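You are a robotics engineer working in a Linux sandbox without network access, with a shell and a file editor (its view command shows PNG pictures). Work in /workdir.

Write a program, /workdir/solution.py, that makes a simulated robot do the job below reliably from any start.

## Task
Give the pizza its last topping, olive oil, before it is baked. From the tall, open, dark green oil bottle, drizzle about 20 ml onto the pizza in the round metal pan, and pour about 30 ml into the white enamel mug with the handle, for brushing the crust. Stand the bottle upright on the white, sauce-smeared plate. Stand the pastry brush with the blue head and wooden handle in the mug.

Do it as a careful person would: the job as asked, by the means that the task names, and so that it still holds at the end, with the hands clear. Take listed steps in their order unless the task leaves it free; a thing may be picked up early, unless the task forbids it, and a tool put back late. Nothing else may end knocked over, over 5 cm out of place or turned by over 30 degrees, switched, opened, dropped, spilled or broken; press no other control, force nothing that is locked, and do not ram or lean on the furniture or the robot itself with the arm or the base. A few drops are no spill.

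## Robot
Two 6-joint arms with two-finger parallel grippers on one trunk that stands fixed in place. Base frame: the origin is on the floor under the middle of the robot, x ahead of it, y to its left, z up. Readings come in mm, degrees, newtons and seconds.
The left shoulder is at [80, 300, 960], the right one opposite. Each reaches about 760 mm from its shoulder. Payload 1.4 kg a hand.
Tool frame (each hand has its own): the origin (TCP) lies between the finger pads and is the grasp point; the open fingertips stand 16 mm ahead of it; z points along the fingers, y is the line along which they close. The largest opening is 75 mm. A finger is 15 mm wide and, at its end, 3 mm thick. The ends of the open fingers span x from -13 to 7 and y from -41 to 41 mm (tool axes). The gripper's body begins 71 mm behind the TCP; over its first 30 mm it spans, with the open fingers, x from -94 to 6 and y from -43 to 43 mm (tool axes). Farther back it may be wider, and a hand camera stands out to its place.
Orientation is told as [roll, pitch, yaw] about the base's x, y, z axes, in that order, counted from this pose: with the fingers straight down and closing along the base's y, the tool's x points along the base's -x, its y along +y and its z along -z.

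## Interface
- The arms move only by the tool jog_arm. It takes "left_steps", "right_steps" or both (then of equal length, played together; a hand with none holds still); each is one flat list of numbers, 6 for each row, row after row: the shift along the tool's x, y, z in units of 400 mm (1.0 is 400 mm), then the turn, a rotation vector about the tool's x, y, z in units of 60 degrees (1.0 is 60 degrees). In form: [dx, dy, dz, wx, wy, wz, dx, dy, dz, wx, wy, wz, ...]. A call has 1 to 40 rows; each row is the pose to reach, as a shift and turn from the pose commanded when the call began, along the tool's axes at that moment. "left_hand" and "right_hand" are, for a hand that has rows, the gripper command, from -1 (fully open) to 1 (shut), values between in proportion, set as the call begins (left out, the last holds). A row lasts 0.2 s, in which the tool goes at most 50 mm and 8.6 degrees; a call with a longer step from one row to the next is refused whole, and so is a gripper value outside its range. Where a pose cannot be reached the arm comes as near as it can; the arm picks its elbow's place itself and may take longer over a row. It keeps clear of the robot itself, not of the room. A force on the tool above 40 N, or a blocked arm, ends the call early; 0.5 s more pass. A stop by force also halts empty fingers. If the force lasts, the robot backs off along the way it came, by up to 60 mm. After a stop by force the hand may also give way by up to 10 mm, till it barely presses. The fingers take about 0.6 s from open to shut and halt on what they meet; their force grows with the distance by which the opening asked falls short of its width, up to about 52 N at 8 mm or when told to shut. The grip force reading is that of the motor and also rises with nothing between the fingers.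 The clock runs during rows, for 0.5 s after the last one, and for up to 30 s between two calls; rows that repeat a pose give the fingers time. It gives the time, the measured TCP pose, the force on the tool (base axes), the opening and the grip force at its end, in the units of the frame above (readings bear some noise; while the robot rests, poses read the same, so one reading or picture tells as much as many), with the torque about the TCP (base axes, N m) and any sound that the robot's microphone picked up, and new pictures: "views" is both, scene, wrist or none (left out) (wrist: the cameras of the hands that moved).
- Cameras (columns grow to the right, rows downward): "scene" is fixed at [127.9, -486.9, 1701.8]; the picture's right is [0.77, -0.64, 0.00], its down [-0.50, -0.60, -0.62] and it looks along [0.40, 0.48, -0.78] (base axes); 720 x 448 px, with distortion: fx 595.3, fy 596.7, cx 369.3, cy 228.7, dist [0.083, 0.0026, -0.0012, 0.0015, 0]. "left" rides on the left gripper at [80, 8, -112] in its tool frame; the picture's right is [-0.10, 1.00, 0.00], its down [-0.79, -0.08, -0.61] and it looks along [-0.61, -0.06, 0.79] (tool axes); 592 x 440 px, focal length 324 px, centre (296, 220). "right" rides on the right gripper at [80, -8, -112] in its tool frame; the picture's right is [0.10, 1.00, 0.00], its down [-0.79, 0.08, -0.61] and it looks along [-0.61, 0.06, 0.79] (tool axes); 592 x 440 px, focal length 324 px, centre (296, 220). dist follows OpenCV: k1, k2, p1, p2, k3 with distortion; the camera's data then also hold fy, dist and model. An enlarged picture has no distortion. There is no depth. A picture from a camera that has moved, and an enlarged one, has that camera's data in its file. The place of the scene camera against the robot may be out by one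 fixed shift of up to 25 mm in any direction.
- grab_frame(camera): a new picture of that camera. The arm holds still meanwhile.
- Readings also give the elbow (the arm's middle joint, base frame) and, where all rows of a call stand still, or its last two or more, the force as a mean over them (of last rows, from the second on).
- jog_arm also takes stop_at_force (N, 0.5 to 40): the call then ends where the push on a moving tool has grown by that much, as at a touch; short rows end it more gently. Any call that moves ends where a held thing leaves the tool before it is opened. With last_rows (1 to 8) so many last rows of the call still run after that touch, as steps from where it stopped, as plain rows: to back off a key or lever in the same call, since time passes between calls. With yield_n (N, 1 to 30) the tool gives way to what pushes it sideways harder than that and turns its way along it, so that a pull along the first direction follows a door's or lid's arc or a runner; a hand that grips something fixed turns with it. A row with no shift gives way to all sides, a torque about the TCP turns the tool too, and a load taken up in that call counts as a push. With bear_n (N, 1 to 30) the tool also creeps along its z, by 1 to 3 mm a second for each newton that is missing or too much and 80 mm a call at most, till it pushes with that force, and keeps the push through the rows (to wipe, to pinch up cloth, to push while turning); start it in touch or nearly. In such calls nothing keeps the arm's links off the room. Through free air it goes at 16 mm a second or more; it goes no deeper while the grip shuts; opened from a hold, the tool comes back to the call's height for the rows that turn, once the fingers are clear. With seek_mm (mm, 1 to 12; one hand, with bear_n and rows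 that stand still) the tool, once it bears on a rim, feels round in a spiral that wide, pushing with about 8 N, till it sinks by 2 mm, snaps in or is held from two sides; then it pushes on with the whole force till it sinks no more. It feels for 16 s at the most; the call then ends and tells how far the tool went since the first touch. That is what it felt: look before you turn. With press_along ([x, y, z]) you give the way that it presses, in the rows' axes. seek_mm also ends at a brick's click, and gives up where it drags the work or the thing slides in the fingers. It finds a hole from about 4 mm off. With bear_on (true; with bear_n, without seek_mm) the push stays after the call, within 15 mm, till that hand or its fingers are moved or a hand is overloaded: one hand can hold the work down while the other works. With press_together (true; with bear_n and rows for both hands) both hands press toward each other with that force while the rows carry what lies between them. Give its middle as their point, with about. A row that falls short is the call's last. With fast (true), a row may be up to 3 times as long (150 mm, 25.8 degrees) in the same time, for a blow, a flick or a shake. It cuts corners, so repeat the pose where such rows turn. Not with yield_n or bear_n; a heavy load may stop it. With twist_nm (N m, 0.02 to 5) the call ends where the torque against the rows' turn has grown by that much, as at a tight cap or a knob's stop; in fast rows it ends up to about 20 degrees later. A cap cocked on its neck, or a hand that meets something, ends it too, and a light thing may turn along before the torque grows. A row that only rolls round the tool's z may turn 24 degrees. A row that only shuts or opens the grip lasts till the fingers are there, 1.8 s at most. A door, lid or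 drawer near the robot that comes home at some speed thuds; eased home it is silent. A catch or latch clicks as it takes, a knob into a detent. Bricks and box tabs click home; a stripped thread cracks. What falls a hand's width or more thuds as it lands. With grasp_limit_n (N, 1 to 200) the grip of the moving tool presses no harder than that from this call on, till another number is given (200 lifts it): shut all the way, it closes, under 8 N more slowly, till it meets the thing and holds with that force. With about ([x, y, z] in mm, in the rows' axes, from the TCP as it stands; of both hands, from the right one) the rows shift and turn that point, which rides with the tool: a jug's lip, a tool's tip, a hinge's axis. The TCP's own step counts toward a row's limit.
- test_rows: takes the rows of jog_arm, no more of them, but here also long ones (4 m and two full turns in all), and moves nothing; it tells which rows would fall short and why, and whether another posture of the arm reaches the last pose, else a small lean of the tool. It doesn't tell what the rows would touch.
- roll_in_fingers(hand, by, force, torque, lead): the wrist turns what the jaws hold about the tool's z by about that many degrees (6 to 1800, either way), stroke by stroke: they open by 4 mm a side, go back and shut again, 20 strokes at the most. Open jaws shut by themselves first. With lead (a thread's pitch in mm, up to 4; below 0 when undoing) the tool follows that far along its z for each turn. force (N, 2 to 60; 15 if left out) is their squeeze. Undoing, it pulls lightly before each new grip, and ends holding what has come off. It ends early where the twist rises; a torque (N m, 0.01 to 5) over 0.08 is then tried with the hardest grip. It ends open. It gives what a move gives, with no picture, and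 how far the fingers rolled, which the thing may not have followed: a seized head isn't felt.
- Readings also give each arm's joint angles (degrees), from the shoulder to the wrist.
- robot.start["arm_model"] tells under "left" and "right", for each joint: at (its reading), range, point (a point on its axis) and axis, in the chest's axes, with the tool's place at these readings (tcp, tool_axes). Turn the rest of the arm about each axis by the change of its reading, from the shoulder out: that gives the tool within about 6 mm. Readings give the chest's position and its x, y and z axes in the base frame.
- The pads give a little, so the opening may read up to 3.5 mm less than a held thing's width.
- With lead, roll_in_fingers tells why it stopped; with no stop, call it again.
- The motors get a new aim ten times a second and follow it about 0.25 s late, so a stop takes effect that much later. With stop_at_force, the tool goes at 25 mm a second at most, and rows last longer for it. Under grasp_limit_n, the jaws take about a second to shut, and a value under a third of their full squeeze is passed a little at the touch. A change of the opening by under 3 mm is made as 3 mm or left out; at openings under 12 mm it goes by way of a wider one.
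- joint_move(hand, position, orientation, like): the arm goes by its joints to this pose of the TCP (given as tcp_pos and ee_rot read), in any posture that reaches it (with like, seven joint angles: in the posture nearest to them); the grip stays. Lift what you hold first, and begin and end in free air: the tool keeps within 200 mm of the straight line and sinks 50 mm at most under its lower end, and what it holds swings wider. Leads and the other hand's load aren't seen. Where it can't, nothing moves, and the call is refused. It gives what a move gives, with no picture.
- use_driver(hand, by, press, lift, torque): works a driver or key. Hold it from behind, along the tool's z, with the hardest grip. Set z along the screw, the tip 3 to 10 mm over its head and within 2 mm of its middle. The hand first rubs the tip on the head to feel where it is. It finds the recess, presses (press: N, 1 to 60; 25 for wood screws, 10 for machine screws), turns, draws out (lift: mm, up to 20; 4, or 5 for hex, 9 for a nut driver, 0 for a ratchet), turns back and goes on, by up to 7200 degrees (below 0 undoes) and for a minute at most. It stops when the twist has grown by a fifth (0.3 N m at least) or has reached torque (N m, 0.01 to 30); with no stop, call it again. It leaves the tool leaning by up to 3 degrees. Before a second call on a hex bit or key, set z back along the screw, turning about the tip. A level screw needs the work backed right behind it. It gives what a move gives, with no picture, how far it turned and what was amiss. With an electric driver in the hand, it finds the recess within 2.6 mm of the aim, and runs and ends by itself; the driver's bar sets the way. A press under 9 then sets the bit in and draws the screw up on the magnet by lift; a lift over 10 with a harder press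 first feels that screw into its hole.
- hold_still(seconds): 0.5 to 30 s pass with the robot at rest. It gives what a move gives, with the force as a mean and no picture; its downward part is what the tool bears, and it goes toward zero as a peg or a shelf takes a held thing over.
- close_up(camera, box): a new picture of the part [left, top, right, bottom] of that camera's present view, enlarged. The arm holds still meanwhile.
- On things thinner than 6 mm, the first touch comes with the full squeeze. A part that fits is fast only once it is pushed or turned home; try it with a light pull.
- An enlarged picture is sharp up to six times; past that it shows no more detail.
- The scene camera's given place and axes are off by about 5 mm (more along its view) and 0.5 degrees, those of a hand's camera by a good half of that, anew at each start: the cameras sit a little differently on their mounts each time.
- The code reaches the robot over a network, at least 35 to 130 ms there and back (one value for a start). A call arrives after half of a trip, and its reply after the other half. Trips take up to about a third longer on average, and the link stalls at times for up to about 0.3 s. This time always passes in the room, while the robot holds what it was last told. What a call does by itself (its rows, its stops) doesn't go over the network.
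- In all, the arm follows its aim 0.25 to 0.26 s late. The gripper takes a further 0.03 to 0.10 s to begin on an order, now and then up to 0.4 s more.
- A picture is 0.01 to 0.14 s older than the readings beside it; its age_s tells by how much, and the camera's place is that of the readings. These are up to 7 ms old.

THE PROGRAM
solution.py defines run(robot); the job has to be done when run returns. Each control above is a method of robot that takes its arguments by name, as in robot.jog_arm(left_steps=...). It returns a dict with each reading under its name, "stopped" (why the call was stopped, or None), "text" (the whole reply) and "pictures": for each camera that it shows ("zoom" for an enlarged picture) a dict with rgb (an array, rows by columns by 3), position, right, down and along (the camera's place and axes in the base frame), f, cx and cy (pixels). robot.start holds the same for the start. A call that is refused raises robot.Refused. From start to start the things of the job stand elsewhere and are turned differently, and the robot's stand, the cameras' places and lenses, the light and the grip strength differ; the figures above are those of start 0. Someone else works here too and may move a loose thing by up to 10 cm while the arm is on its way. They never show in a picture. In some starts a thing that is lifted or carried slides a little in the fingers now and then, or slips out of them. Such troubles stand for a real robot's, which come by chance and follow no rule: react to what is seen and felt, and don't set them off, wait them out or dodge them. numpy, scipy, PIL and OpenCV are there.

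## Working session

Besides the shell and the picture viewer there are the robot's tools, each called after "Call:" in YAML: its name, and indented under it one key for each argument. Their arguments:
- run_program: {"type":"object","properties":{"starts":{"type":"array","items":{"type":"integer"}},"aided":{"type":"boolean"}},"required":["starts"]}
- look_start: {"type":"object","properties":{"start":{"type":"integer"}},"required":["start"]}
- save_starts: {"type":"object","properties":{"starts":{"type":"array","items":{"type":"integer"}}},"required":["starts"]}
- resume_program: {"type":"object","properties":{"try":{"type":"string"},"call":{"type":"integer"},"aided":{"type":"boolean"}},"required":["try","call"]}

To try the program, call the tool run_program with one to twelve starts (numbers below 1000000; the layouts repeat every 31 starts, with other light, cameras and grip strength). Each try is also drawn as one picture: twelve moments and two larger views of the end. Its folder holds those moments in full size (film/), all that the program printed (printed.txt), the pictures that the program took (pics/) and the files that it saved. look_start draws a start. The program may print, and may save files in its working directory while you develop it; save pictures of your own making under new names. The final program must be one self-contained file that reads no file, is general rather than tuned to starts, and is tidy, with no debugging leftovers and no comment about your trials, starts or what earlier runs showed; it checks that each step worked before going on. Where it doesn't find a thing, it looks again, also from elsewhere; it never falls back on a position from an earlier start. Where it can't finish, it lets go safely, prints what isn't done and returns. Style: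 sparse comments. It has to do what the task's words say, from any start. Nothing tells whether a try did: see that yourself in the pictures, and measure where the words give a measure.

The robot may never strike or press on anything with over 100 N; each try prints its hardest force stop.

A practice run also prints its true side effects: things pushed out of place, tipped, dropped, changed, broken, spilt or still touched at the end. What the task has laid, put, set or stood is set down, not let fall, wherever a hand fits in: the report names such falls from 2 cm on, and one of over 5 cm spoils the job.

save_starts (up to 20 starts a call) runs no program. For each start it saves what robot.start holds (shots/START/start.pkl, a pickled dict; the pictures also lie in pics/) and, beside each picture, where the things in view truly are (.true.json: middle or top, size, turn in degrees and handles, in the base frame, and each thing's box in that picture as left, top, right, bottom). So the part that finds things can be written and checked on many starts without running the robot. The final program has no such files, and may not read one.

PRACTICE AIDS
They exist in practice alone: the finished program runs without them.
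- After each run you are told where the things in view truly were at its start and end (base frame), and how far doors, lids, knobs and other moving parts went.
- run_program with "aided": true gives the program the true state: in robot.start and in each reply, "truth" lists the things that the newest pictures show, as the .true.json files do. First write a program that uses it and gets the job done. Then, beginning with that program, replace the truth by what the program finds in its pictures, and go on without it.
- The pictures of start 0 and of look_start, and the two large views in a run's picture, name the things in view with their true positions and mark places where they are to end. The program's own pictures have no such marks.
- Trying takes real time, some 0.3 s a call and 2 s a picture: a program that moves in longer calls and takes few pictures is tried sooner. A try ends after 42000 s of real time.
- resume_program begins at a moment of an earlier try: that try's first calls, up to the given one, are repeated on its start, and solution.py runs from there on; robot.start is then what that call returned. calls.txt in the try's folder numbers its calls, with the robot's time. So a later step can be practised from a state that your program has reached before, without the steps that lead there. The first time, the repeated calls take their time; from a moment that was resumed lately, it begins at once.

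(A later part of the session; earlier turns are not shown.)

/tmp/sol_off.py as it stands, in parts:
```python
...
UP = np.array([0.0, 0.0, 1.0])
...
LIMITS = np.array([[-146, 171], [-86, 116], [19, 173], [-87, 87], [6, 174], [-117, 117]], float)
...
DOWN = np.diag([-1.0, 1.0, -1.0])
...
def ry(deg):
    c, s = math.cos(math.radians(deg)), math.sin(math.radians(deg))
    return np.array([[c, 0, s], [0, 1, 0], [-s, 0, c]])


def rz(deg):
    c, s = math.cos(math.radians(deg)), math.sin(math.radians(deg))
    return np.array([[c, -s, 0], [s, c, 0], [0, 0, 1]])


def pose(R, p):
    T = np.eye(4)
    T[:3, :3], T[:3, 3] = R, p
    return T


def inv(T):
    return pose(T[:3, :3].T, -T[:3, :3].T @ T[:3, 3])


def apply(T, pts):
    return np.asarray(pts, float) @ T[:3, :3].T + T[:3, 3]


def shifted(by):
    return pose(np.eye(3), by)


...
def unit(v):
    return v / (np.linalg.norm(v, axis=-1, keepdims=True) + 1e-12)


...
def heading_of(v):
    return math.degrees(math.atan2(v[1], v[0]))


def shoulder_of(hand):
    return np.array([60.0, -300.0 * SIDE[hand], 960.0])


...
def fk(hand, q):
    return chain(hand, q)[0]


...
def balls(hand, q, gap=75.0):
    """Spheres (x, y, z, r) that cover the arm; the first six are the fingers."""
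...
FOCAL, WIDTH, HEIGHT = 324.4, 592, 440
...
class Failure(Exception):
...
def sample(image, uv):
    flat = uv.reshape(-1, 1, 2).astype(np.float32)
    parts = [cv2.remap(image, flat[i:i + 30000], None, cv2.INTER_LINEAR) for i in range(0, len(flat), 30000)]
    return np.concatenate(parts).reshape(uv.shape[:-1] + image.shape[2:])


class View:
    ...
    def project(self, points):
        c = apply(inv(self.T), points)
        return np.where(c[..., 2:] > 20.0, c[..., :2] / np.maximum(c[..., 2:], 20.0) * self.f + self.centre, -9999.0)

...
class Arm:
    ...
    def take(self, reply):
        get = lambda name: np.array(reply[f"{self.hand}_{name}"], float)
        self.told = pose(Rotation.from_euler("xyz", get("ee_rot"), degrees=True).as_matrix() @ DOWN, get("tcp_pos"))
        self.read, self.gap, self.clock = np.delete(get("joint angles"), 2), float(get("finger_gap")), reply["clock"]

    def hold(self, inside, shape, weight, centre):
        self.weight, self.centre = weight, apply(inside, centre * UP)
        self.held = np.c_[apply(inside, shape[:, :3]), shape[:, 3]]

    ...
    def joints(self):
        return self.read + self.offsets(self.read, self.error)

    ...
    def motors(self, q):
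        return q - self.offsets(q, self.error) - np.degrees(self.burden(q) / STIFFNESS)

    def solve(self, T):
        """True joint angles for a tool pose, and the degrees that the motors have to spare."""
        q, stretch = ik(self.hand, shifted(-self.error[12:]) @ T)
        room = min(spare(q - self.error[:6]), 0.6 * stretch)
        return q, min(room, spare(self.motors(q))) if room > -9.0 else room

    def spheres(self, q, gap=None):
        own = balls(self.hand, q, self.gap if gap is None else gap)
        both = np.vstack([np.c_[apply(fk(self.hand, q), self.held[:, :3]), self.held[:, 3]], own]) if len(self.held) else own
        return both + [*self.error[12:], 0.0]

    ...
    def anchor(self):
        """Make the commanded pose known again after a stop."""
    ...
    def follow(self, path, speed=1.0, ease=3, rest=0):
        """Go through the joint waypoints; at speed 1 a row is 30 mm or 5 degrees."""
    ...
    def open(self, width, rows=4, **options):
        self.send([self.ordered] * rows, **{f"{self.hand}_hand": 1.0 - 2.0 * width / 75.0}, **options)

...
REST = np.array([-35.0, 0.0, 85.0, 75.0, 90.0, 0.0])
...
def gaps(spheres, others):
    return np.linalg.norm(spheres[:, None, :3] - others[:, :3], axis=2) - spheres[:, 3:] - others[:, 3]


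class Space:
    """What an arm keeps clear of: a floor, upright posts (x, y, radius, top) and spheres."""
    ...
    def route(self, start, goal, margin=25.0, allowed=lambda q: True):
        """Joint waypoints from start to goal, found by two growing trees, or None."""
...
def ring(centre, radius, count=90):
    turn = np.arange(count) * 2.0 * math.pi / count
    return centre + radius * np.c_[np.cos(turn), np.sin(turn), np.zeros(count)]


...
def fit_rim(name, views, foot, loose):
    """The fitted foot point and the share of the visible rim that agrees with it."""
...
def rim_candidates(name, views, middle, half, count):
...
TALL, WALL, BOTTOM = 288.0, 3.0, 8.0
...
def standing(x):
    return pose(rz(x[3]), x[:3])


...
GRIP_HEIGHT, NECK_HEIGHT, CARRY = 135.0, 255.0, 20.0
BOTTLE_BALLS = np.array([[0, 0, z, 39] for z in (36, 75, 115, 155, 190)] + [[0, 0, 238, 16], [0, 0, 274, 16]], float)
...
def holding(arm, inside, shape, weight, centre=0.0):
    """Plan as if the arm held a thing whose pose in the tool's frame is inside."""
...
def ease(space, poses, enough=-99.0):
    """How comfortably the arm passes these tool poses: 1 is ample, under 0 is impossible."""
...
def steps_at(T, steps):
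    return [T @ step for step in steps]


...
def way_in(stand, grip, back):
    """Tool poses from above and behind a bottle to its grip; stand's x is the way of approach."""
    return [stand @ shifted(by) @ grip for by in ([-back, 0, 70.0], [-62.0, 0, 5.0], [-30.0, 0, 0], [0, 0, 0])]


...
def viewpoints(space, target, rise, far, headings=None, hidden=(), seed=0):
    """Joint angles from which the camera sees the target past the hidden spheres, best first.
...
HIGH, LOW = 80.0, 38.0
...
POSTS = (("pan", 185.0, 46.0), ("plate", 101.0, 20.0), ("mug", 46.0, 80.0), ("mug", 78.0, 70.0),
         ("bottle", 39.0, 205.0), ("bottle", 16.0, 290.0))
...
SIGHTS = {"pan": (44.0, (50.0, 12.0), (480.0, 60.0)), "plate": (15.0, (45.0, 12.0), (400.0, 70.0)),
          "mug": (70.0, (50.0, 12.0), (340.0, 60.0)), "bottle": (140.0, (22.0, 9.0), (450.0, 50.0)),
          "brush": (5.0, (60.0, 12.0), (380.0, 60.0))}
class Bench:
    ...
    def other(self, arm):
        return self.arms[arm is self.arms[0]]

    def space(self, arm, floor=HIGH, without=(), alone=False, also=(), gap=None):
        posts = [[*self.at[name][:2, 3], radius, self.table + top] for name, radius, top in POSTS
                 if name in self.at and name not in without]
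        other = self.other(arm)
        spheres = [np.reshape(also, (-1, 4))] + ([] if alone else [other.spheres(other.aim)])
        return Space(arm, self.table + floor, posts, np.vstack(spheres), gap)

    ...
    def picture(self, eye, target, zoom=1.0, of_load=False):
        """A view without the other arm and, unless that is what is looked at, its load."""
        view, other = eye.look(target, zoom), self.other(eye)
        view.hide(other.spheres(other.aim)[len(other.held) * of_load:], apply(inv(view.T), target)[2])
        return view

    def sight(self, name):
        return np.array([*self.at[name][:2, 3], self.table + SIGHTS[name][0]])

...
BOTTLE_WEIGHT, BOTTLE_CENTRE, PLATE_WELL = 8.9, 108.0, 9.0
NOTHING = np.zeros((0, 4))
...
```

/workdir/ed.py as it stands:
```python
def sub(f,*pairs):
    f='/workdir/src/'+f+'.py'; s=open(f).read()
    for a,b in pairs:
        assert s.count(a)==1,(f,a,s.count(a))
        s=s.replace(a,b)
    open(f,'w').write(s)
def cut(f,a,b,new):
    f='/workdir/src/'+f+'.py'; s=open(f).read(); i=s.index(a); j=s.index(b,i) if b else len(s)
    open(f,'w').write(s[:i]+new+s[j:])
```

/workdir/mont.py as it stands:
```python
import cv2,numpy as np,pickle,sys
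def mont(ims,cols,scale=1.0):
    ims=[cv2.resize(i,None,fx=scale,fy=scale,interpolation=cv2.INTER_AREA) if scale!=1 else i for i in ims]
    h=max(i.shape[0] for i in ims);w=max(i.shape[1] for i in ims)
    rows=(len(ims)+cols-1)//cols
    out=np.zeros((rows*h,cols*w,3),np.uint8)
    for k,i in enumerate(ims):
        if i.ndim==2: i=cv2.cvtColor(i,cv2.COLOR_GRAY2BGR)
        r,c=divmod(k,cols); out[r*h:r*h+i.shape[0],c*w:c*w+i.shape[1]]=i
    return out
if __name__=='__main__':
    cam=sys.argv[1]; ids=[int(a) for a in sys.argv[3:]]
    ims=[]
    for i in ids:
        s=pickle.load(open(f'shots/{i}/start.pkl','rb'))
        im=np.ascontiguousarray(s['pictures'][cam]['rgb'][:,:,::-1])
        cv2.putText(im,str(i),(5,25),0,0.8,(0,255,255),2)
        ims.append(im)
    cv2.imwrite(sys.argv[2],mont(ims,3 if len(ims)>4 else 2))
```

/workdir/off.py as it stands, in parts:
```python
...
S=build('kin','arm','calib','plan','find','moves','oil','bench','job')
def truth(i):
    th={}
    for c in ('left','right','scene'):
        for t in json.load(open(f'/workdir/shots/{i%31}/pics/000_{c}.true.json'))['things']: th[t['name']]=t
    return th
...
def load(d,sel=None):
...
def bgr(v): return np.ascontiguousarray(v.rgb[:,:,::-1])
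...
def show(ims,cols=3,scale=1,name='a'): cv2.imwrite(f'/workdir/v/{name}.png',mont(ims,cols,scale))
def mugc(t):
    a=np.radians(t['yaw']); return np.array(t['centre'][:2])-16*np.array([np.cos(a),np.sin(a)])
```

```bash
cd /workdir && python - <<'E'
import pickle
for d,i in (('013_start20',158),('013_start0',163),('013_start0',164)):
    r=pickle.load(open('runs/'+d+'/rec.pkl','rb')); n,k,rep=r['calls'][i]
    print(n,list(rep.keys())); t=rep['text']; print(t[t.find('right_elbow'):][:1100]); print('--',rep['stopped'])
r=pickle.load(open('runs/013_start0/rec.pkl','rb'))
print([ (i,c[2].get('right_finger_gap'),c[2].get('right_gripper_force')) for i,c in enumerate(r['calls']) if i>140 and c[0]=='jog_arm'])
E
cat t22.py | head -30; cat t37.py
```

```text
jog_arm ['stopped', 'text', 'clock', 'left_tcp_pos', 'left_ee_rot', 'left_ft_force', 'left_ft_torque', 'left_finger_gap', 'left_gripper_force', 'left_joint angles', 'left_elbow', 'right_tcp_pos', 'right_ee_rot', 'right_ft_force', 'right_ft_torque', 'right_finger_gap', 'right_gripper_force', 'right_joint angles', 'right_elbow', 'right hand out of reach, approached as far as the arm can', "right joints allow a turn about the tool's z of", 'chest position', 'chest axes', 'truth']
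right_elbow: [265.0, -134.9, 1062.0]
right hand out of reach, approached as far as the arm can: row 1 (row 1: the arm would meet the other arm; short by 3.0 mm and 0.0 degrees)
right joints allow a turn about the tool's z of: [0.0, -40.0]
chest position: [0.1, -0.2, 960.0]
chest axes: [[1.0, 0.0, -0.0001], [0.0, 1.0, 0.0], [0.0001, 0.0, 1.0]]
-- None
jog_arm ['stopped', 'text', 'clock', 'left_tcp_pos', 'left_ee_rot', 'left_ft_force', 'left_ft_torque', 'left_finger_gap', 'left_gripper_force', 'left_joint angles', 'left_elbow', 'right_tcp_pos', 'right_ee_rot', 'right_ft_force', 'right_ft_torque', 'right_finger_gap', 'right_gripper_force', 'right_joint angles', 'right_elbow', "right joints allow a turn about the tool's z of", 'chest position', 'chest axes', 'heard', 'stopped in row 11 (right hand)', 'truth']
right_elbow: [154.0, -208.0, 1198.9]
right joints allow a turn about the tool's z of: [210.0, -30.0]
chest position: [-0.2, 0.0, 959.9]
chest axes: [[1.0, 0.0, 0.0], [0.0, 1.0, 0.0], [0.0, 0.0, 1.0]]
heard: thud
stopped in row 11 (right hand): the held thing left the tool; the commanded pose is now the measured one
-- stopped in row 11 (right hand): the held thing left the tool; the commanded pose is now the measured one
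joint_move ['stopped', 'text', 'clock', 'left_tcp_pos', 'left_ee_rot', 'left_ft_force', 'left_ft_torque', 'left_finger_gap', 'left_gripper_force', 'left_joint angles', 'left_elbow', 'right_tcp_pos', 'right_ee_rot', 'right_ft_force', 'right_ft_torque', 'right_finger_gap', 'right_gripper_force', 'right_joint angles', 'right_elbow', 'chest position', 'chest axes', 'truth']
right_elbow: [150.1, -212.9, 1202.0]
chest position: [-0.2, 0.0, 959.9]
chest axes: [[1.0, 0.0, 0.0], [0.0, 1.0, 0.0], [0.0, 0.0, 1.0]]
-- None
[(141, 61.5, 51.9), (144, 61.5, 52.2), (145, 61.5, 51.9), (147, 61.4, 51.0), (148, 61.4, 50.5), (150, 61.4, 50.6), (151, 61.4, 51.1), (152, 61.4, 51.5), (153, 61.4, 50.7), (154, 61.4, 50.8), (157, 61.4, 50.6), (158, 61.4, 51.1), (160, 61.4, 50.8), (161, 57.1, 50.2), (163, 0.0, 27.2)]
from off import *
def world(i):
    th=truth(i); g=lambda n:np.array([*th[n]['centre'][:2],740.])
    return dict(pan=g('pizza pan'),plate=g('side plate'),mug=np.r_[mugc(th['enamel mug']),740],B=S.standing([*g('olive oil bottle'),th['olive oil bottle']['yaw']]),K=S.standing([*g('pastry brush')+[0,0,6],th['pastry brush']['yaw']]))
def posts(w): return [[*w['pan'][:2],185,786],[*w['plate'][:2],101,760],[*w['mug'][:2],46,820],[*w['mug'][:2],78,810]]
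if __name__=='__main__':
  A=arms_of()
  for i in range(31):
    w=world(i); a=A[i!=26]; t=time.time(); o=[]
    low=S.Space(a,740+38,posts(w))
    for pitch in (10,16,22):
        grip=S.side_grip(pitch); r=S.choose(S.grasp_options(low,w['B'],grip))
        with S.holding(a,S.inv(grip),S.BOTTLE_BALLS[1:],8.5,110):
            l=S.choose(S.landing_options(low,w['plate']+9*S.UP,S.inv(grip),0,28))
        o.append(f"{pitch}: g{r[0] if r else -9:5.2f} l{l[0] if l else -9:5.2f} s{np.linalg.norm((l[1][0][-1][:3,3]-w['plate'])[:2]) if l else 0:2.0f}")
    grip=S.side_grip(16)
    with S.holding(a,S.inv(grip),S.BOTTLE_BALLS,8.5,110):
        out=S.unit((w['pan']-[60,-300*S.SIDE[a.hand],0])*[1,1,0])
        p=S.choose(S.tipping_options(low,[(d/150+(z-125)/100,w['pan']-d*out+z*S.UP) for d in (0,25,50) for z in (125,145)],S.inv(grip),0,84,[45*S.rz(k)[:,0] for k in (0,90,180,270)]))
        m=S.choose(S.tipping_options(low,[((z-125)/100,w['mug']+z*S.UP) for z in (125,145,165)],S.inv(grip),0,86,[]))
    f=lambda p,c:f"{p[0]:.2f} {np.linalg.norm((p[1].spot-c)[:2]):.0f} z{p[1].spot[2]-740:.0f} h{p[1].heading} s{p[1].spin:.0f}" if p else None
    print(i,' | '.join(o),'| pan',f(p,w['pan']),'| mug',f(m,w['mug']),'t%.0f'%(time.time()-t))
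from off import *
for d in sorted(glob.glob('runs/01[23]*')):
    rec=pickle.load(open(d+'/rec.pkl','rb')); A=arms_of(rec,int(d.split('start')[1])); sent={a.hand:a.sent for a in A}; low=[]; gap=dict(left=75,right=75)
    for i,(n,k,r) in enumerate(rec['calls']):
        if n!='jog_arm': continue
        for h in sent:
            if h+'_steps' in k:
                R=np.reshape(k[h+'_steps'],(-1,6)); P=[sent[h]@S.pose(S.turned(x[3:]*60),x[:3]*400) for x in R]; o='left' if h=='right' else 'right'
                so=S.balls(o,S.ik(o,sent[o])[0],r[o+'_finger_gap'])
                short='out of reach' in r['text']
                g=[S.gaps(S.balls(h,S.ik(h,T)[0],r[h+'_finger_gap']),so) for T in (P[:1] if short else P)]; j=int(np.argmin([x.min() for x in g]))
                low.append((round(g[j].min()),i,h[0],*map(int,np.unravel_index(g[j].argmin(),g[j].shape)),'SHORT'*short)); sent[h]=P[-1]
        if short: break
    print(d,sorted(low)[:4])
```

```bash
cd /workdir && cp -r src src_bak1 && python - <<'E'
from ed import sub,cut
sub('arm',
('''    def send(self, orders, **options):''','''    def ghost(self, q):
        """The arm where it is told to be; by that the robot judges whether its arms would meet."""
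        return balls(self.hand, self.motors(q), self.gap)

    def send(self, orders, **options):'''),
('''        if reply["stopped"]:
            self.anchor()
            raise Failure(f"the {self.hand} arm was stopped: {reply['stopped']}")
''','''        if reply["stopped"] or "out of reach" in reply["text"]:
            self.anchor()
            raise Failure(f"the {self.hand} arm was halted: {reply['stopped'] or 'a pose is out of reach'}")
'''),
('''        self.aim, self.lead, self.trim = self.joints(), np.zeros(6), np.zeros(6)
        self.ordered = np.clip(self.motors(self.aim), LIMITS[:, 0], LIMITS[:, 1])
        self.sent = fk(self.hand, self.ordered)
        angles = Rotation.from_matrix(self.sent[:3, :3] @ DOWN).as_euler("xyz", degrees=True)
        self.take(self.robot.joint_move(hand=self.hand, position=self.sent[:3, 3].tolist(), orientation=angles.tolist(),
                                        like=np.insert(self.ordered, 2, 0.0).tolist()))
''','''        self.aim, self.lead, self.trim = self.joints(), np.zeros(6), np.zeros(6)
        self.weight *= self.gap > EMPTY
        self.sent, self.ordered = self.told, self.read
        q = np.clip(self.motors(self.aim), LIMITS[:, 0], LIMITS[:, 1])
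        T = fk(self.hand, q)
        angles = Rotation.from_matrix(T[:3, :3] @ DOWN).as_euler("xyz", degrees=True)
        with contextlib.suppress(self.robot.Refused):
            self.take(self.robot.joint_move(hand=self.hand, position=T[:3, 3].tolist(), orientation=angles.tolist(),
                                            like=np.insert(q, 2, 0.0).tolist()))
            self.sent, self.ordered = T, q
'''),
('''FOCAL, WIDTH''','''EMPTY, NOTHING = 5.0, np.zeros((0, 4))
FOCAL, WIDTH'''),
('''0.0, np.zeros(3), np.zeros((0, 4))''','''0.0, np.zeros(3), NOTHING'''),
('''    def weigh(self):''','''    def unload(self):
        self.weight, self.held = 0.0, NOTHING

    def weigh(self):'''),
)
sub('plan',
('''    """What an arm keeps clear of: a floor, upright posts (x, y, radius, top) and spheres."""

    def __init__(self, arm, floor, posts=(), spheres=(), gap=None):
        """With a gap, the fingers are that far open and may reach down through the floor."""
        self.arm, self.floor, self.gap = arm, floor, gap
        self.posts, self.others = np.reshape(posts, (-1, 4)), np.reshape(spheres, (-1, 4))
''','''    """What an arm keeps clear of: a floor, upright posts (x, y, radius, top) and the other arm at some joint angles."""

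    def __init__(self, arm, floor, posts, other, angles, gap):
        """With a gap, the fingers are that far open and may reach down through the floor."""
        self.arm, self.floor, self.gap, self.posts = arm, floor, gap, np.reshape(posts, (-1, 4))
        self.others = np.vstack([NOTHING, *map(other.spheres, angles)])
        self.ghosts = np.vstack([NOTHING, *map(other.ghost, angles)])
'''),
('''        return min(room, gaps(s, self.others).min() - 10.0) if len(self.others) else room
''','''        apart = gaps(s, self.others).min(initial=999.0)
        return min(room, apart - 10.0, gaps(self.arm.ghost(q), self.ghosts).min() - 3.0 if apart < 160.0 else room)
'''))
E
grep -n "also=\|alone" src/*.py | grep -v "^src/x" | cut -c1-170; cat t35.py | head -30
```

```text
src/bench.py:24:    def space(self, arm, floor=HIGH, without=(), alone=False, also=(), gap=None):
src/bench.py:28:        spheres = [np.reshape(also, (-1, 4))] + ([] if alone else [other.spheres(other.aim)])
src/bench.py:51:        space = self.space(eye, also=np.vstack(taken))
src/job.py:48:        space = self.space(arm, LOW, ["bottle"], alone=True)
src/job.py:64:                found = [(choose(grasp_options(self.space(arm, LOW, ["bottle"], alone=True), B, grip)), arm, grip, value)
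src/job.py:99:            space = self.space(arm, LOW, [name], alone=True, gap=gap)
src/job.py:176:        best = choose(tipping_options(self.space(arm, LOW, alone=True), name, self.at[name][:3, 3], self.inside, onset_tilt(volume, 90.0)))
src/job.py:200:        plan = lambda: choose(landing_options(self.space(arm, LOW, alone=True), apply(self.at["plate"], PLATE_WELL * UP), self.inside))
src/job.py:215:                spaces = self.space(arm, LOW, alone=True, gap=BRUSH_GAP), self.space(arm, LOW, alone=True)
src/job.py:276:                return choose(mug_options(self.space(arm, LOW, alone=True), self.at["mug"][:3, 3], inside))
src/moves.py:101:        """Across (-1 to 1) turns about the shoulder, so that a stroke leaves the tilt alone."""
from off import *
ims=[]
for d in sys.argv[1:]:
    d,*sel=d.split(':'); rec,A,V=load(d)
    G=[(n,k) for t,n,k in rec['notes'] if t=='gauge']
    for i in [int(x) for x in sel]:
        n,k=G[i]; v=V[n-1]; C=k['C']@k['labels']; im=bgr(v)
        P,_=S.bottle_edges(S.apply(S.inv(C),v.T[:3,3])); dots(im,v.project(S.apply(C,P)),r=1.1)
        l,c=S.oil_level(v,C,np.arange(60,215,.2)); dots(im,v.project(S.apply(C,S.section(l,3,24))),(255,255,0),r=1.2)
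        ims.append(label(im,'%s %d %.1f %s'%(d,i,l,c)))
show(ims,3,1)
```

```bash
cd /workdir && cat > t40.py <<'E'
from off import *
ims=[]
for d in ('runs/013_start1','runs/013_start19'):
    rec,A,V=load(d)
    for v in V[-6:]:
        print(v.n,v.arm.hand,v.by,v.T[:3,3])
    ims+=[bgr(v) for v in V if v.by[0]=='run']+[bgr(V[-1])]
    ims.append(cv2.imread(sorted(glob.glob(d+'/film/*'))[-1]))
ims=[cv2.resize(i,(592,440)) for i in ims]
show(ims,3,1)
E
python t40.py; ls runs/013_start1/film
```

```text
73 left ['picture', 'locate', 'pick_brush', 'shift_brush'] [ 437.9  391.3 1103.7]
74 left ['picture', 'still_there', 'reach', 'pick_brush'] [463.5 516.7 917.9]
75 left ['picture', 'still_there', 'reach', 'pick_brush'] [480.9 512.4 855.1]
76 left ['picture', 'still_there', 'reach', 'pick_brush'] [502.7 365.4 967.2]
77 left ['picture', 'still_there', 'reach', 'pick_brush'] [509.7 365.3 907.2]
78 right ['picture', 'still_there', 'hover', 'put_brush'] [ 285.7   -9.3 1076.9]
67 left ['run', '<module>', '_run_code', '_run_module_as_main'] [ 241.5   19.8 1016. ]
68 left ['picture', 'still_there', 'reach', 'pick_brush'] [456.3 326.4 946. ]
69 left ['picture', 'still_there', 'reach', 'pick_brush'] [464.9 333.2 884.5]
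70 left ['picture', 'still_there', 'reach', 'pick_brush'] [433. 325. 972.]
71 left ['picture', 'still_there', 'reach', 'pick_brush'] [432.8 322.8 910.4]
72 right ['picture', 'still_there', 'hover', 'put_brush'] [ 244.2 -108.5 1054.4]
00_0s.png
01_27s.png
02_52s.png
03_107s.png
04_141s.png
05_182s.png
06_251s.png
07_324s.png
08_412s.png
09_524s.png
10_653s.png
11_807s.png
```

View /workdir/v/a.png

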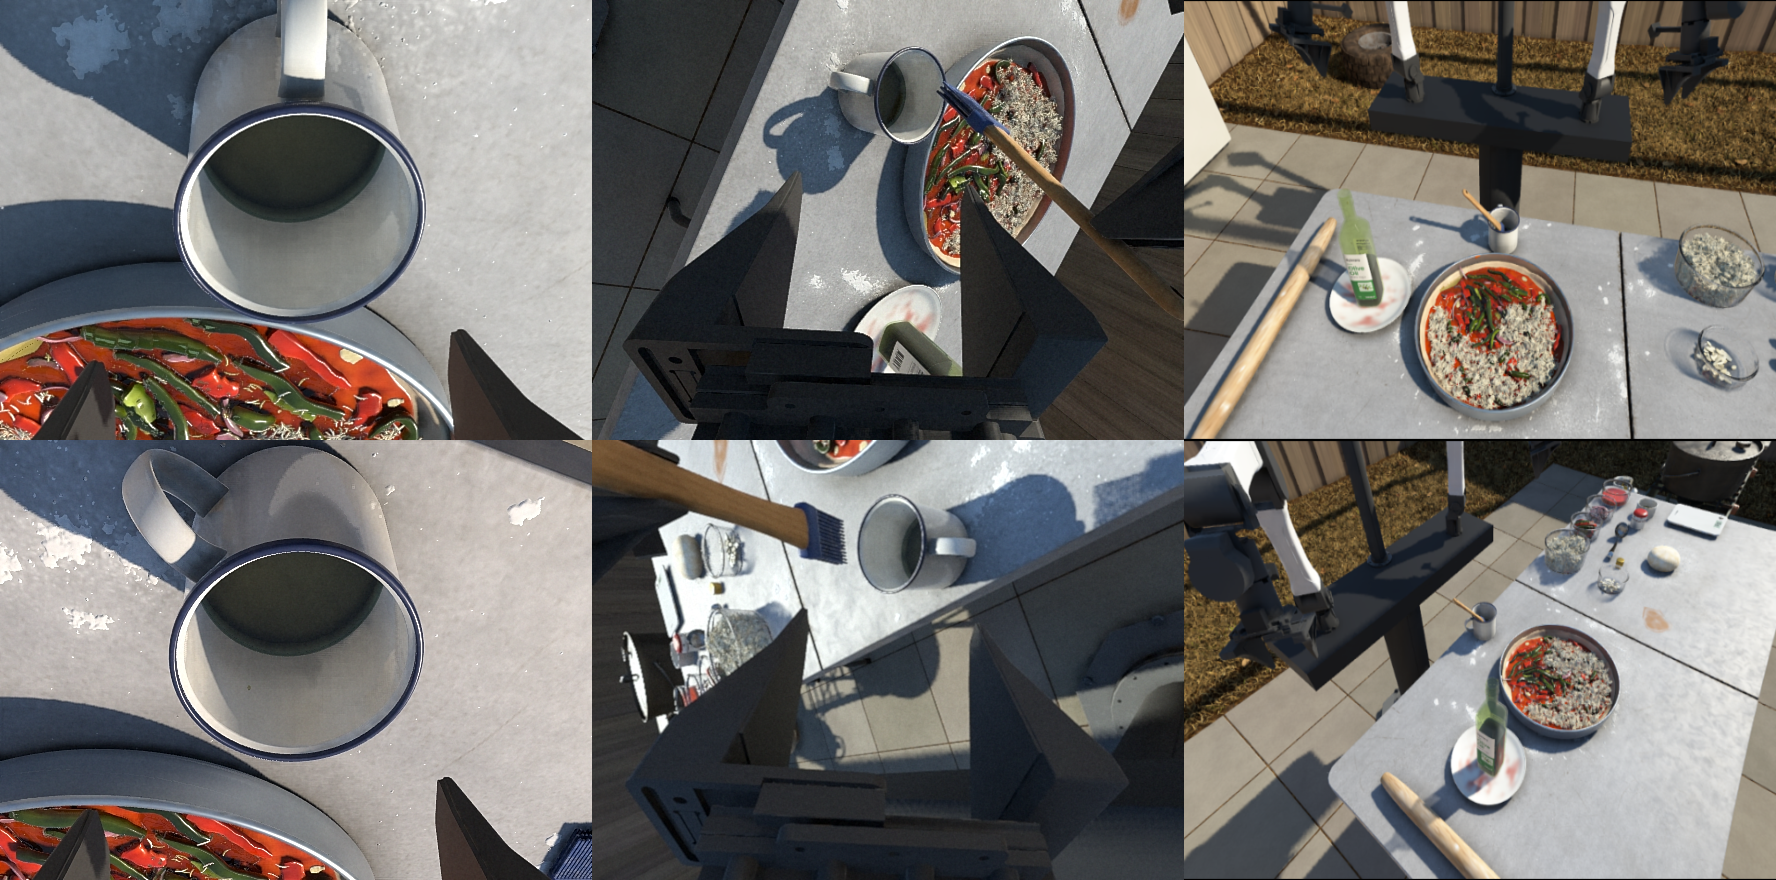

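```bash
cd /workdir && cat > t41.py <<'E'
from off import *
def profile(v,foot,r=40.):
    foot,sh=S.fit_rim('mug',[v],foot,0.3)
    eye=v.T[:3,3]; zs=np.arange(-4,40,.25); out=[]
    for z in zs:
        P=S.ring(foot+z*S.UP,r,180); t=(78-z)/(eye[2]-P[:,2]); X=P+(eye-P)*t[:,None]
        ok=(np.linalg.norm((X-foot)[:,:2],axis=1)<36)&(((P-foot)[:,:2]@S.unit((foot-eye)[:2]))>34)
        out.append(S.sample(v.rgb.astype(np.float32).mean(2),v.project(P[ok])).mean() if ok.sum()>3 else np.nan)
    return foot,sh,zs,np.array(out)
if __name__=='__main__':
  for d in ('runs/013_start1','runs/013_start19'):
    rec,A,V=load(d); c=np.r_[mugc(truth(rec['start'])['enamel mug']),740]
    for v in V:
        if np.linalg.norm(v.T[:3,3]-c)<480 and S.sample(v.free,v.project(c[None]+[0,0,60]))[0]>.9:
            f0=S.rim_candidates('mug',[v],c,20,1)[0][0]
            foot,sh,zs,p=profile(v,f0)
            if sh>.6 and np.isfinite(p[20]):
                g=np.gradient(p); i=np.nanargmax(abs(g)); print(d[-7:],v.n,v.by[1:3],'%.2f'%sh,(foot-c),'rise %.0f'%np.degrees(np.arcsin(S.unit(v.T[:3,3]-c)[2])),'edge z %.1f step %.1f'%(zs[i],g[i]))
E
python t41.py; python -c "
from off import *
print(truth(1)['enamel mug']); print(truth(1)['olive oil bottle'])"
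```

```text
_start1 46 ['still_there', 'hover'] 0.76 [-1.1 -7.9  0.5] rise 57 edge z 2.8 step 1.1
_start1 47 ['still_there', 'pour'] 0.79 [-1.1 -7.9  0.5] rise 57 edge z 2.5 step 0.8
_start1 50 ['still_there', 'hover'] 0.75 [-1.  -7.9  0.5] rise 57 edge z 3.2 step 0.8
_start1 51 ['still_there', 'pour'] 0.78 [-1.  -7.9  0.4] rise 57 edge z 3.2 step 0.9
_start1 54 ['still_there', 'hover'] 0.77 [-1.2 -7.8  0.5] rise 57 edge z 5.8 step 2.6
_start1 55 ['still_there', 'pour'] 0.79 [-1.  -7.8  0.5] rise 57 edge z 5.5 step 2.7
_start1 58 ['still_there', 'hover'] 0.77 [-1.4 -8.   0.5] rise 57 edge z 7.8 step 2.6
_start1 59 ['still_there', 'pour'] 0.73 [-1.2 -7.9  0.4] rise 57 edge z 7.8 step 2.7
_start1 62 ['still_there', 'hover'] 0.79 [-1.3 -7.6  0.4] rise 57 edge z 12.5 step 3.1
_start1 63 ['still_there', 'pour'] 0.75 [-1.2 -7.7  0.5] rise 57 edge z 12.5 step 3.3
_start1 67 ['<module>', '_run_code'] 0.62 [ 1.2 -8.4  0.8] rise 63 edge z 18.2 step 7.0
_start1 78 ['still_there', 'hover'] 0.76 [-4.4 -5.   0.4] rise 57 edge z 17.0 step 3.7
start19 46 ['still_there', 'hover'] 0.77 [-13.9  -3.1   0.4] rise 55 edge z 0.5 step -1.9
start19 47 ['still_there', 'pour'] 0.73 [-13.8  -3.1   0.4] rise 55 edge z 0.2 step -1.9
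start19 50 ['still_there', 'hover'] 0.79 [-14.1  -2.9   0.4] rise 55 edge z 0.2 step -1.4
start19 51 ['still_there', 'pour'] 0.82 [-14.3  -2.9   0.4] rise 55 edge z 0.5 step -1.3
start19 54 ['still_there', 'hover'] 0.80 [-14.3  -2.8   0.4] rise 55 edge z -1.0 step 1.6
start19 55 ['still_there', 'pour'] 0.77 [-14.2  -2.8   0.4] rise 55 edge z -1.0 step 1.6
start19 58 ['still_there', 'hover'] 0.78 [-13.9  -2.9   0.4] rise 55 edge z 7.2 step 3.4
start19 59 ['still_there', 'pour'] 0.78 [-13.8  -2.9   0.4] rise 55 edge z 7.2 step 3.8
start19 62 ['still_there', 'hover'] 0.77 [-14.1  -2.6   0.4] rise 55 edge z 11.5 step 4.0
start19 63 ['still_there', 'pour'] 0.77 [-14.2  -2.6   0.4] rise 55 edge z 11.5 step 4.1
start19 67 ['<module>', '_run_code'] 0.90 [-13.7  -2.7   0.8] rise 60 edge z 15.5 step 8.4
start19 72 ['still_there', 'hover'] 0.90 [-17.1   4.3   0.5] rise 53 edge z 15.5 step 2.6
{'name': 'enamel mug', 'centre': [470.0, 81.0, 780.0], 'size': [118.0, 86.0, 80.0], 'yaw': -162.0, 'tilt': 0, 'foot_top_z': [740.0, 820.0], 'handles': [[416.0, 64.0, 791.0]], 'box': [369, 208, 408, 259]}
{'name': 'olive oil bottle', 'centre': [457.0, -52.0, 884.0], 'size': [62.0, 62.0, 288.0], 'yaw': 106.0, 'tilt': 0, 'foot_top_z': [740.0, 1028.0], 'box': [314, 127, 347, 241]}
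```

```bash
cd /workdir && python - <<'E'
from ed import sub,cut
cut('bench','    def space(self','    def picture(','''    def space(self, arm, busy=()):
        """Free air, beside the other arm as it is and as it will be (busy)."""
        other = self.other(arm)
        return Space(arm, self.table + HIGH, self.posts(), other, [other.aim, *busy], None)

    def low_space(self, arm, without=None, gap=None):
        return Space(arm, self.table + LOW, self.posts(without), self.other(arm), [], gap)

    def posts(self, without=None):
        return np.array([[*self.at[name][:2, 3], radius, self.table + top] for name, radius, top in POSTS
                         if name in self.at and name != without])

    def travel(self, arm, goal):
        """Go through free air to these joint angles; a held bottle stays upright."""
        if abs(arm.aim - goal).max() < 0.1:
            return
        other, loaded = self.other(arm), arm.weight > 2.0
        axis = unit(arm.held[-1, :3] - arm.held[0, :3]) if loaded else None
        upright = lambda q: not loaded or fk(arm.hand, q)[2, :3] @ axis > 0.93
        path = self.space(arm).route(arm.aim, goal, allowed=upright)
        if path is None and not len(other.held) and abs(other.aim - REST).max() > 1.0 and goal is not REST:
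            self.travel(other, REST)
            path = self.space(arm).route(arm.aim, goal, allowed=upright)
        if path is None:
            raise Failure(f"no free way for the {arm.hand} arm")
        arm.follow(path, speed=0.7 if loaded else 1.0, rest=1)

    def watch(self, eye, target, rise, far, headings=None, busy=(), seed=0):
        """Bring a camera to see the target, clear of the joint angles (busy) that the other arm will have."""
        other = self.other(eye)
        hidden = [sphere for q in busy or [other.aim] for sphere in other.spheres(q)
                  if np.linalg.norm(sphere[:3] - target) > sphere[3] + 25.0]
        if "bottle" in self.at and np.linalg.norm((self.at["bottle"][:3, 3] - target)[:2]) > 60.0:
            hidden += list(np.c_[apply(self.at["bottle"], BOTTLE_BALLS[:, :3]), BOTTLE_BALLS[:, 3] + 20.0])
        found = viewpoints(self.space(eye, busy), target, rise, far, headings, hidden, seed + 10 * self.mishaps)
        for q in itertools.islice(found, 0, 12, 3):
            path = self.space(eye).route(eye.aim, q)
            if path:
                eye.follow(path, rest=1)
                return True
        return False

    def meet(self, arm, goals, *view):
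        """Bring the arm to the first of its goals; tells whether the other one's camera has the view for all of them."""
        eye = self.other(arm)
        watching = self.watch(eye, *view, goals)
        if not watching:
            self.travel(eye, REST)
        before = eye.aim
        self.travel(arm, goals[0])
        return (watching and eye.aim is before) or self.watch(eye, *view, goals)

''')
sub('bench',
('''self.clutter, self.lost = None, {}, None, False''','''self.clutter, self.lost, self.mishaps = None, {}, None, False, 0'''),
('''        eyes = [arm]
        if name == "bottle":
            sides = [heading_of((planned @ steps[-1])[:, 2]) + turn for turn in (-75.0, 75.0)]
            if abs(arm.aim - REST).max() > 1.0:
                self.travel(arm, REST)
            eyes += [other] * self.watch(other, self.sight(name), *SIGHTS[name][1:], (sides, 25.0), goals)
        self.travel(arm, goals[0])
''','''        if name == "bottle":
            sides = [heading_of((planned @ steps[-1])[:, 2]) + turn for turn in (-75.0, 75.0)]
            self.travel(arm, REST)
            eyes = [arm] + [other] * self.meet(arm, goals, self.sight(name), *SIGHTS[name][1:], (sides, 25.0))
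        else:
            self.travel(other, REST)
            self.travel(arm, goals[0])
            eyes = [arm]
'''),
('''def reach(self, arm, name, steps, gap=75.0):''','''def reach(self, arm, name, steps, gap):'''),
('''"mug": (70.0, (50.0, 12.0)''','''"mug": (85.0, (50.0, 12.0)'''),
)
sub('moves',
('''GRIP_HEIGHT, NECK_HEIGHT, CARRY = 135.0, 255.0, 20.0''','''GRIP_HEIGHT, NECK_HEIGHT, CARRY = 135.0, 255.0, 20.0'''),
('''# Where the lip goes: how far short of the vessel's middle, and how far to each side, across and along the arm.
SWEEPS = {"pan": ((0.0, (70.0, 55.0)), (20.0, (70.0, 45.0)), (40.0, (70.0, 35.0)), (60.0, (65.0, 25.0)), (80.0, (55.0, 15.0))),
          "mug": ((0.0, (0.0, 0.0)),)}
''','''# Where the lip goes: how far short of the vessel's middle, and how far to each side.
STROKES = {"pan": ((-45.0, 70.0), (-20.0, 70.0), (0.0, 70.0), (25.0, 70.0), (50.0, 70.0), (70.0, 65.0), (90.0, 50.0)),
           "mug": ((0.0, 0.0),)}
'''),
('''    before = arm.weight, arm.centre, arm.held
    arm.hold(inside, shape, weight, centre)''','''    before = arm.weight, arm.centre, arm.held
    arm.hold(inside, shape, weight, centre)'''),
)
cut('moves','def way_in(','def neck_grips','''def way_in(grip, back):
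    """Steps from above and behind a bottle to its grip; x is the way of approach."""
    return [shifted(by) @ grip for by in ([-back, 0, 70.0], [-62.0, 0, 5.0], [-30.0, 0, 0], [0, 0, 0])]


def grasp_options(space, B, grip):
    for quarter, back in itertools.product(range(4), (100.0, 66.0)):
        face = standing([0, 0, 0, 90.0 * quarter])
        steps = steps_at(face, way_in(grip, back))
        yield (100.0 - back) / 150.0, functools.partial(ease, space, steps_at(B, steps)), (steps, face)


def landing(space, stand, inside, steps):
    """The rate and the tool poses for setting a held thing down at this pose, and for leaving back along the steps."""
    down = [stand @ shifted([-0.4 * height, 0.0, height]) @ inv(inside) for height in (90.0, 40.0, 0.0)]
    out = [stand @ step @ inv(inside @ steps[-1]) for step in steps]

    def rate(enough):
        with holding(space.arm, inside, NOTHING, 0.0):
            value = ease(space, out, enough)
        return min(value, ease(space, down[:2], enough), space.arm.solve(down[-1])[1] / 12.0) if value > 0.0 else value

    return rate, (down, out)


def plate_options(space, plate, inside):
    """Ways to stand the held bottle on the plate."""
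    outward = unit((plate - shoulder_of(space.arm.hand)) * [1, 1, 0])
    for short, turn, back in itertools.product(np.arange(0.0, 29.0, 4.0), range(-70, 71, 10), (100.0, 66.0)):
        stand = standing([*(plate + PLATE_WELL * UP - short * outward), heading_of(outward) + turn])
        yield short / 40.0 + abs(turn) / 400.0 + (100.0 - back) / 200.0, *landing(space, stand, inside, way_in(inv(inside), back))


class Tipping:
    """Poses of a bottle that tips toward heading, with its lip over the spot at the tilt where oil starts."""

    def __init__(self, hand, spot, sweep, heading, spin, onset):
        self.hand, self.spot, self.sweep, self.heading, self.spin, self.onset = hand, spot, sweep, heading, spin, onset

    def turn(self, tilt):
        return rz(self.heading) @ ry(tilt) @ rz(self.spin)

    def at(self, tilt, across):
        """Across (-1 to 1) turns about the shoulder, so that a stroke leaves the tilt alone."""
        pivot = self.spot + 12.0 * UP - self.turn(self.onset) @ UP * (TALL - GRIP_HEIGHT)
        raised = 105.0 * max(0.0, 1.0 - (tilt / (self.onset - 6.0)) ** 2)
        shoulder = shoulder_of(self.hand)
        swing = rz(math.degrees(self.sweep * across / np.linalg.norm((self.spot - shoulder)[:2])))
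        B = pose(self.turn(tilt), pivot + raised * UP - self.turn(tilt) @ UP * GRIP_HEIGHT)
        return pose(swing, shoulder - swing @ shoulder) @ B

    def stages(self):
        """From upright to the deepest tilt, across, and back."""
        stages = [(part, -1.0) for part in (0.0, 0.25, 0.5, 0.75, 0.92, 1.08)]
        stages += [(1.08, 1.0), (0.75, 1.0), (0.4, 0.5), (0.0, 0.0)] * bool(self.sweep)
        return [(part * self.onset, across) for part, across in stages]


def tipping_options(space, name, foot, inside, onset, wish=0.0):
    """Ways to pour onto the pizza or into the mug, best with the lip this far short of its middle."""
    hand = space.arm.hand
    out = unit((foot - shoulder_of(hand)) * [1, 1, 0])
    for (short, sweep), height, side, turn, skew in itertools.product(
            STROKES[name], (125.0, 140.0, 160.0), (-90.0, 90.0), range(-60, 61, 12), (0.0, 8.0, 15.0, 30.0)):
        tip = Tipping(hand, foot - short * out + height * UP, sweep, heading_of(out) + turn - side, side * (1.0 - skew / 90.0), onset)
        rate = lambda enough, tip=tip: ease(space, (tip.at(*stage) @ inv(inside) for stage in tip.stages()[::-1]), enough)
        yield abs(short - wish) / 300.0 + (height - 125.0) / 250.0 + skew / 60.0 + abs(turn) / 1000.0, rate, tip


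''')
sub('moves',('BRUSH_GAP = 44.0','BRUSH_GAP, PLATE_WELL = 44.0, 9.0'),
('''        yield (lean - 24.0) / 40.0, functools.partial(ease, space, poses), (poses, lean)''','''        yield (lean - 24.0) / 40.0, functools.partial(ease, space, poses), (poses, None)'''))
E
python - <<'E'
import sys; sys.path.insert(0,'/workdir')
from off import *
for s,k in ((90,15),(-90,15)):
    R=S.ry(84)@S.rz(s*(1-k/90)); print(s,R[:,0])
E
```

```text
90 [ 0.   1.  -0.3]
-90 [ 0.  -1.  -0.3]
```

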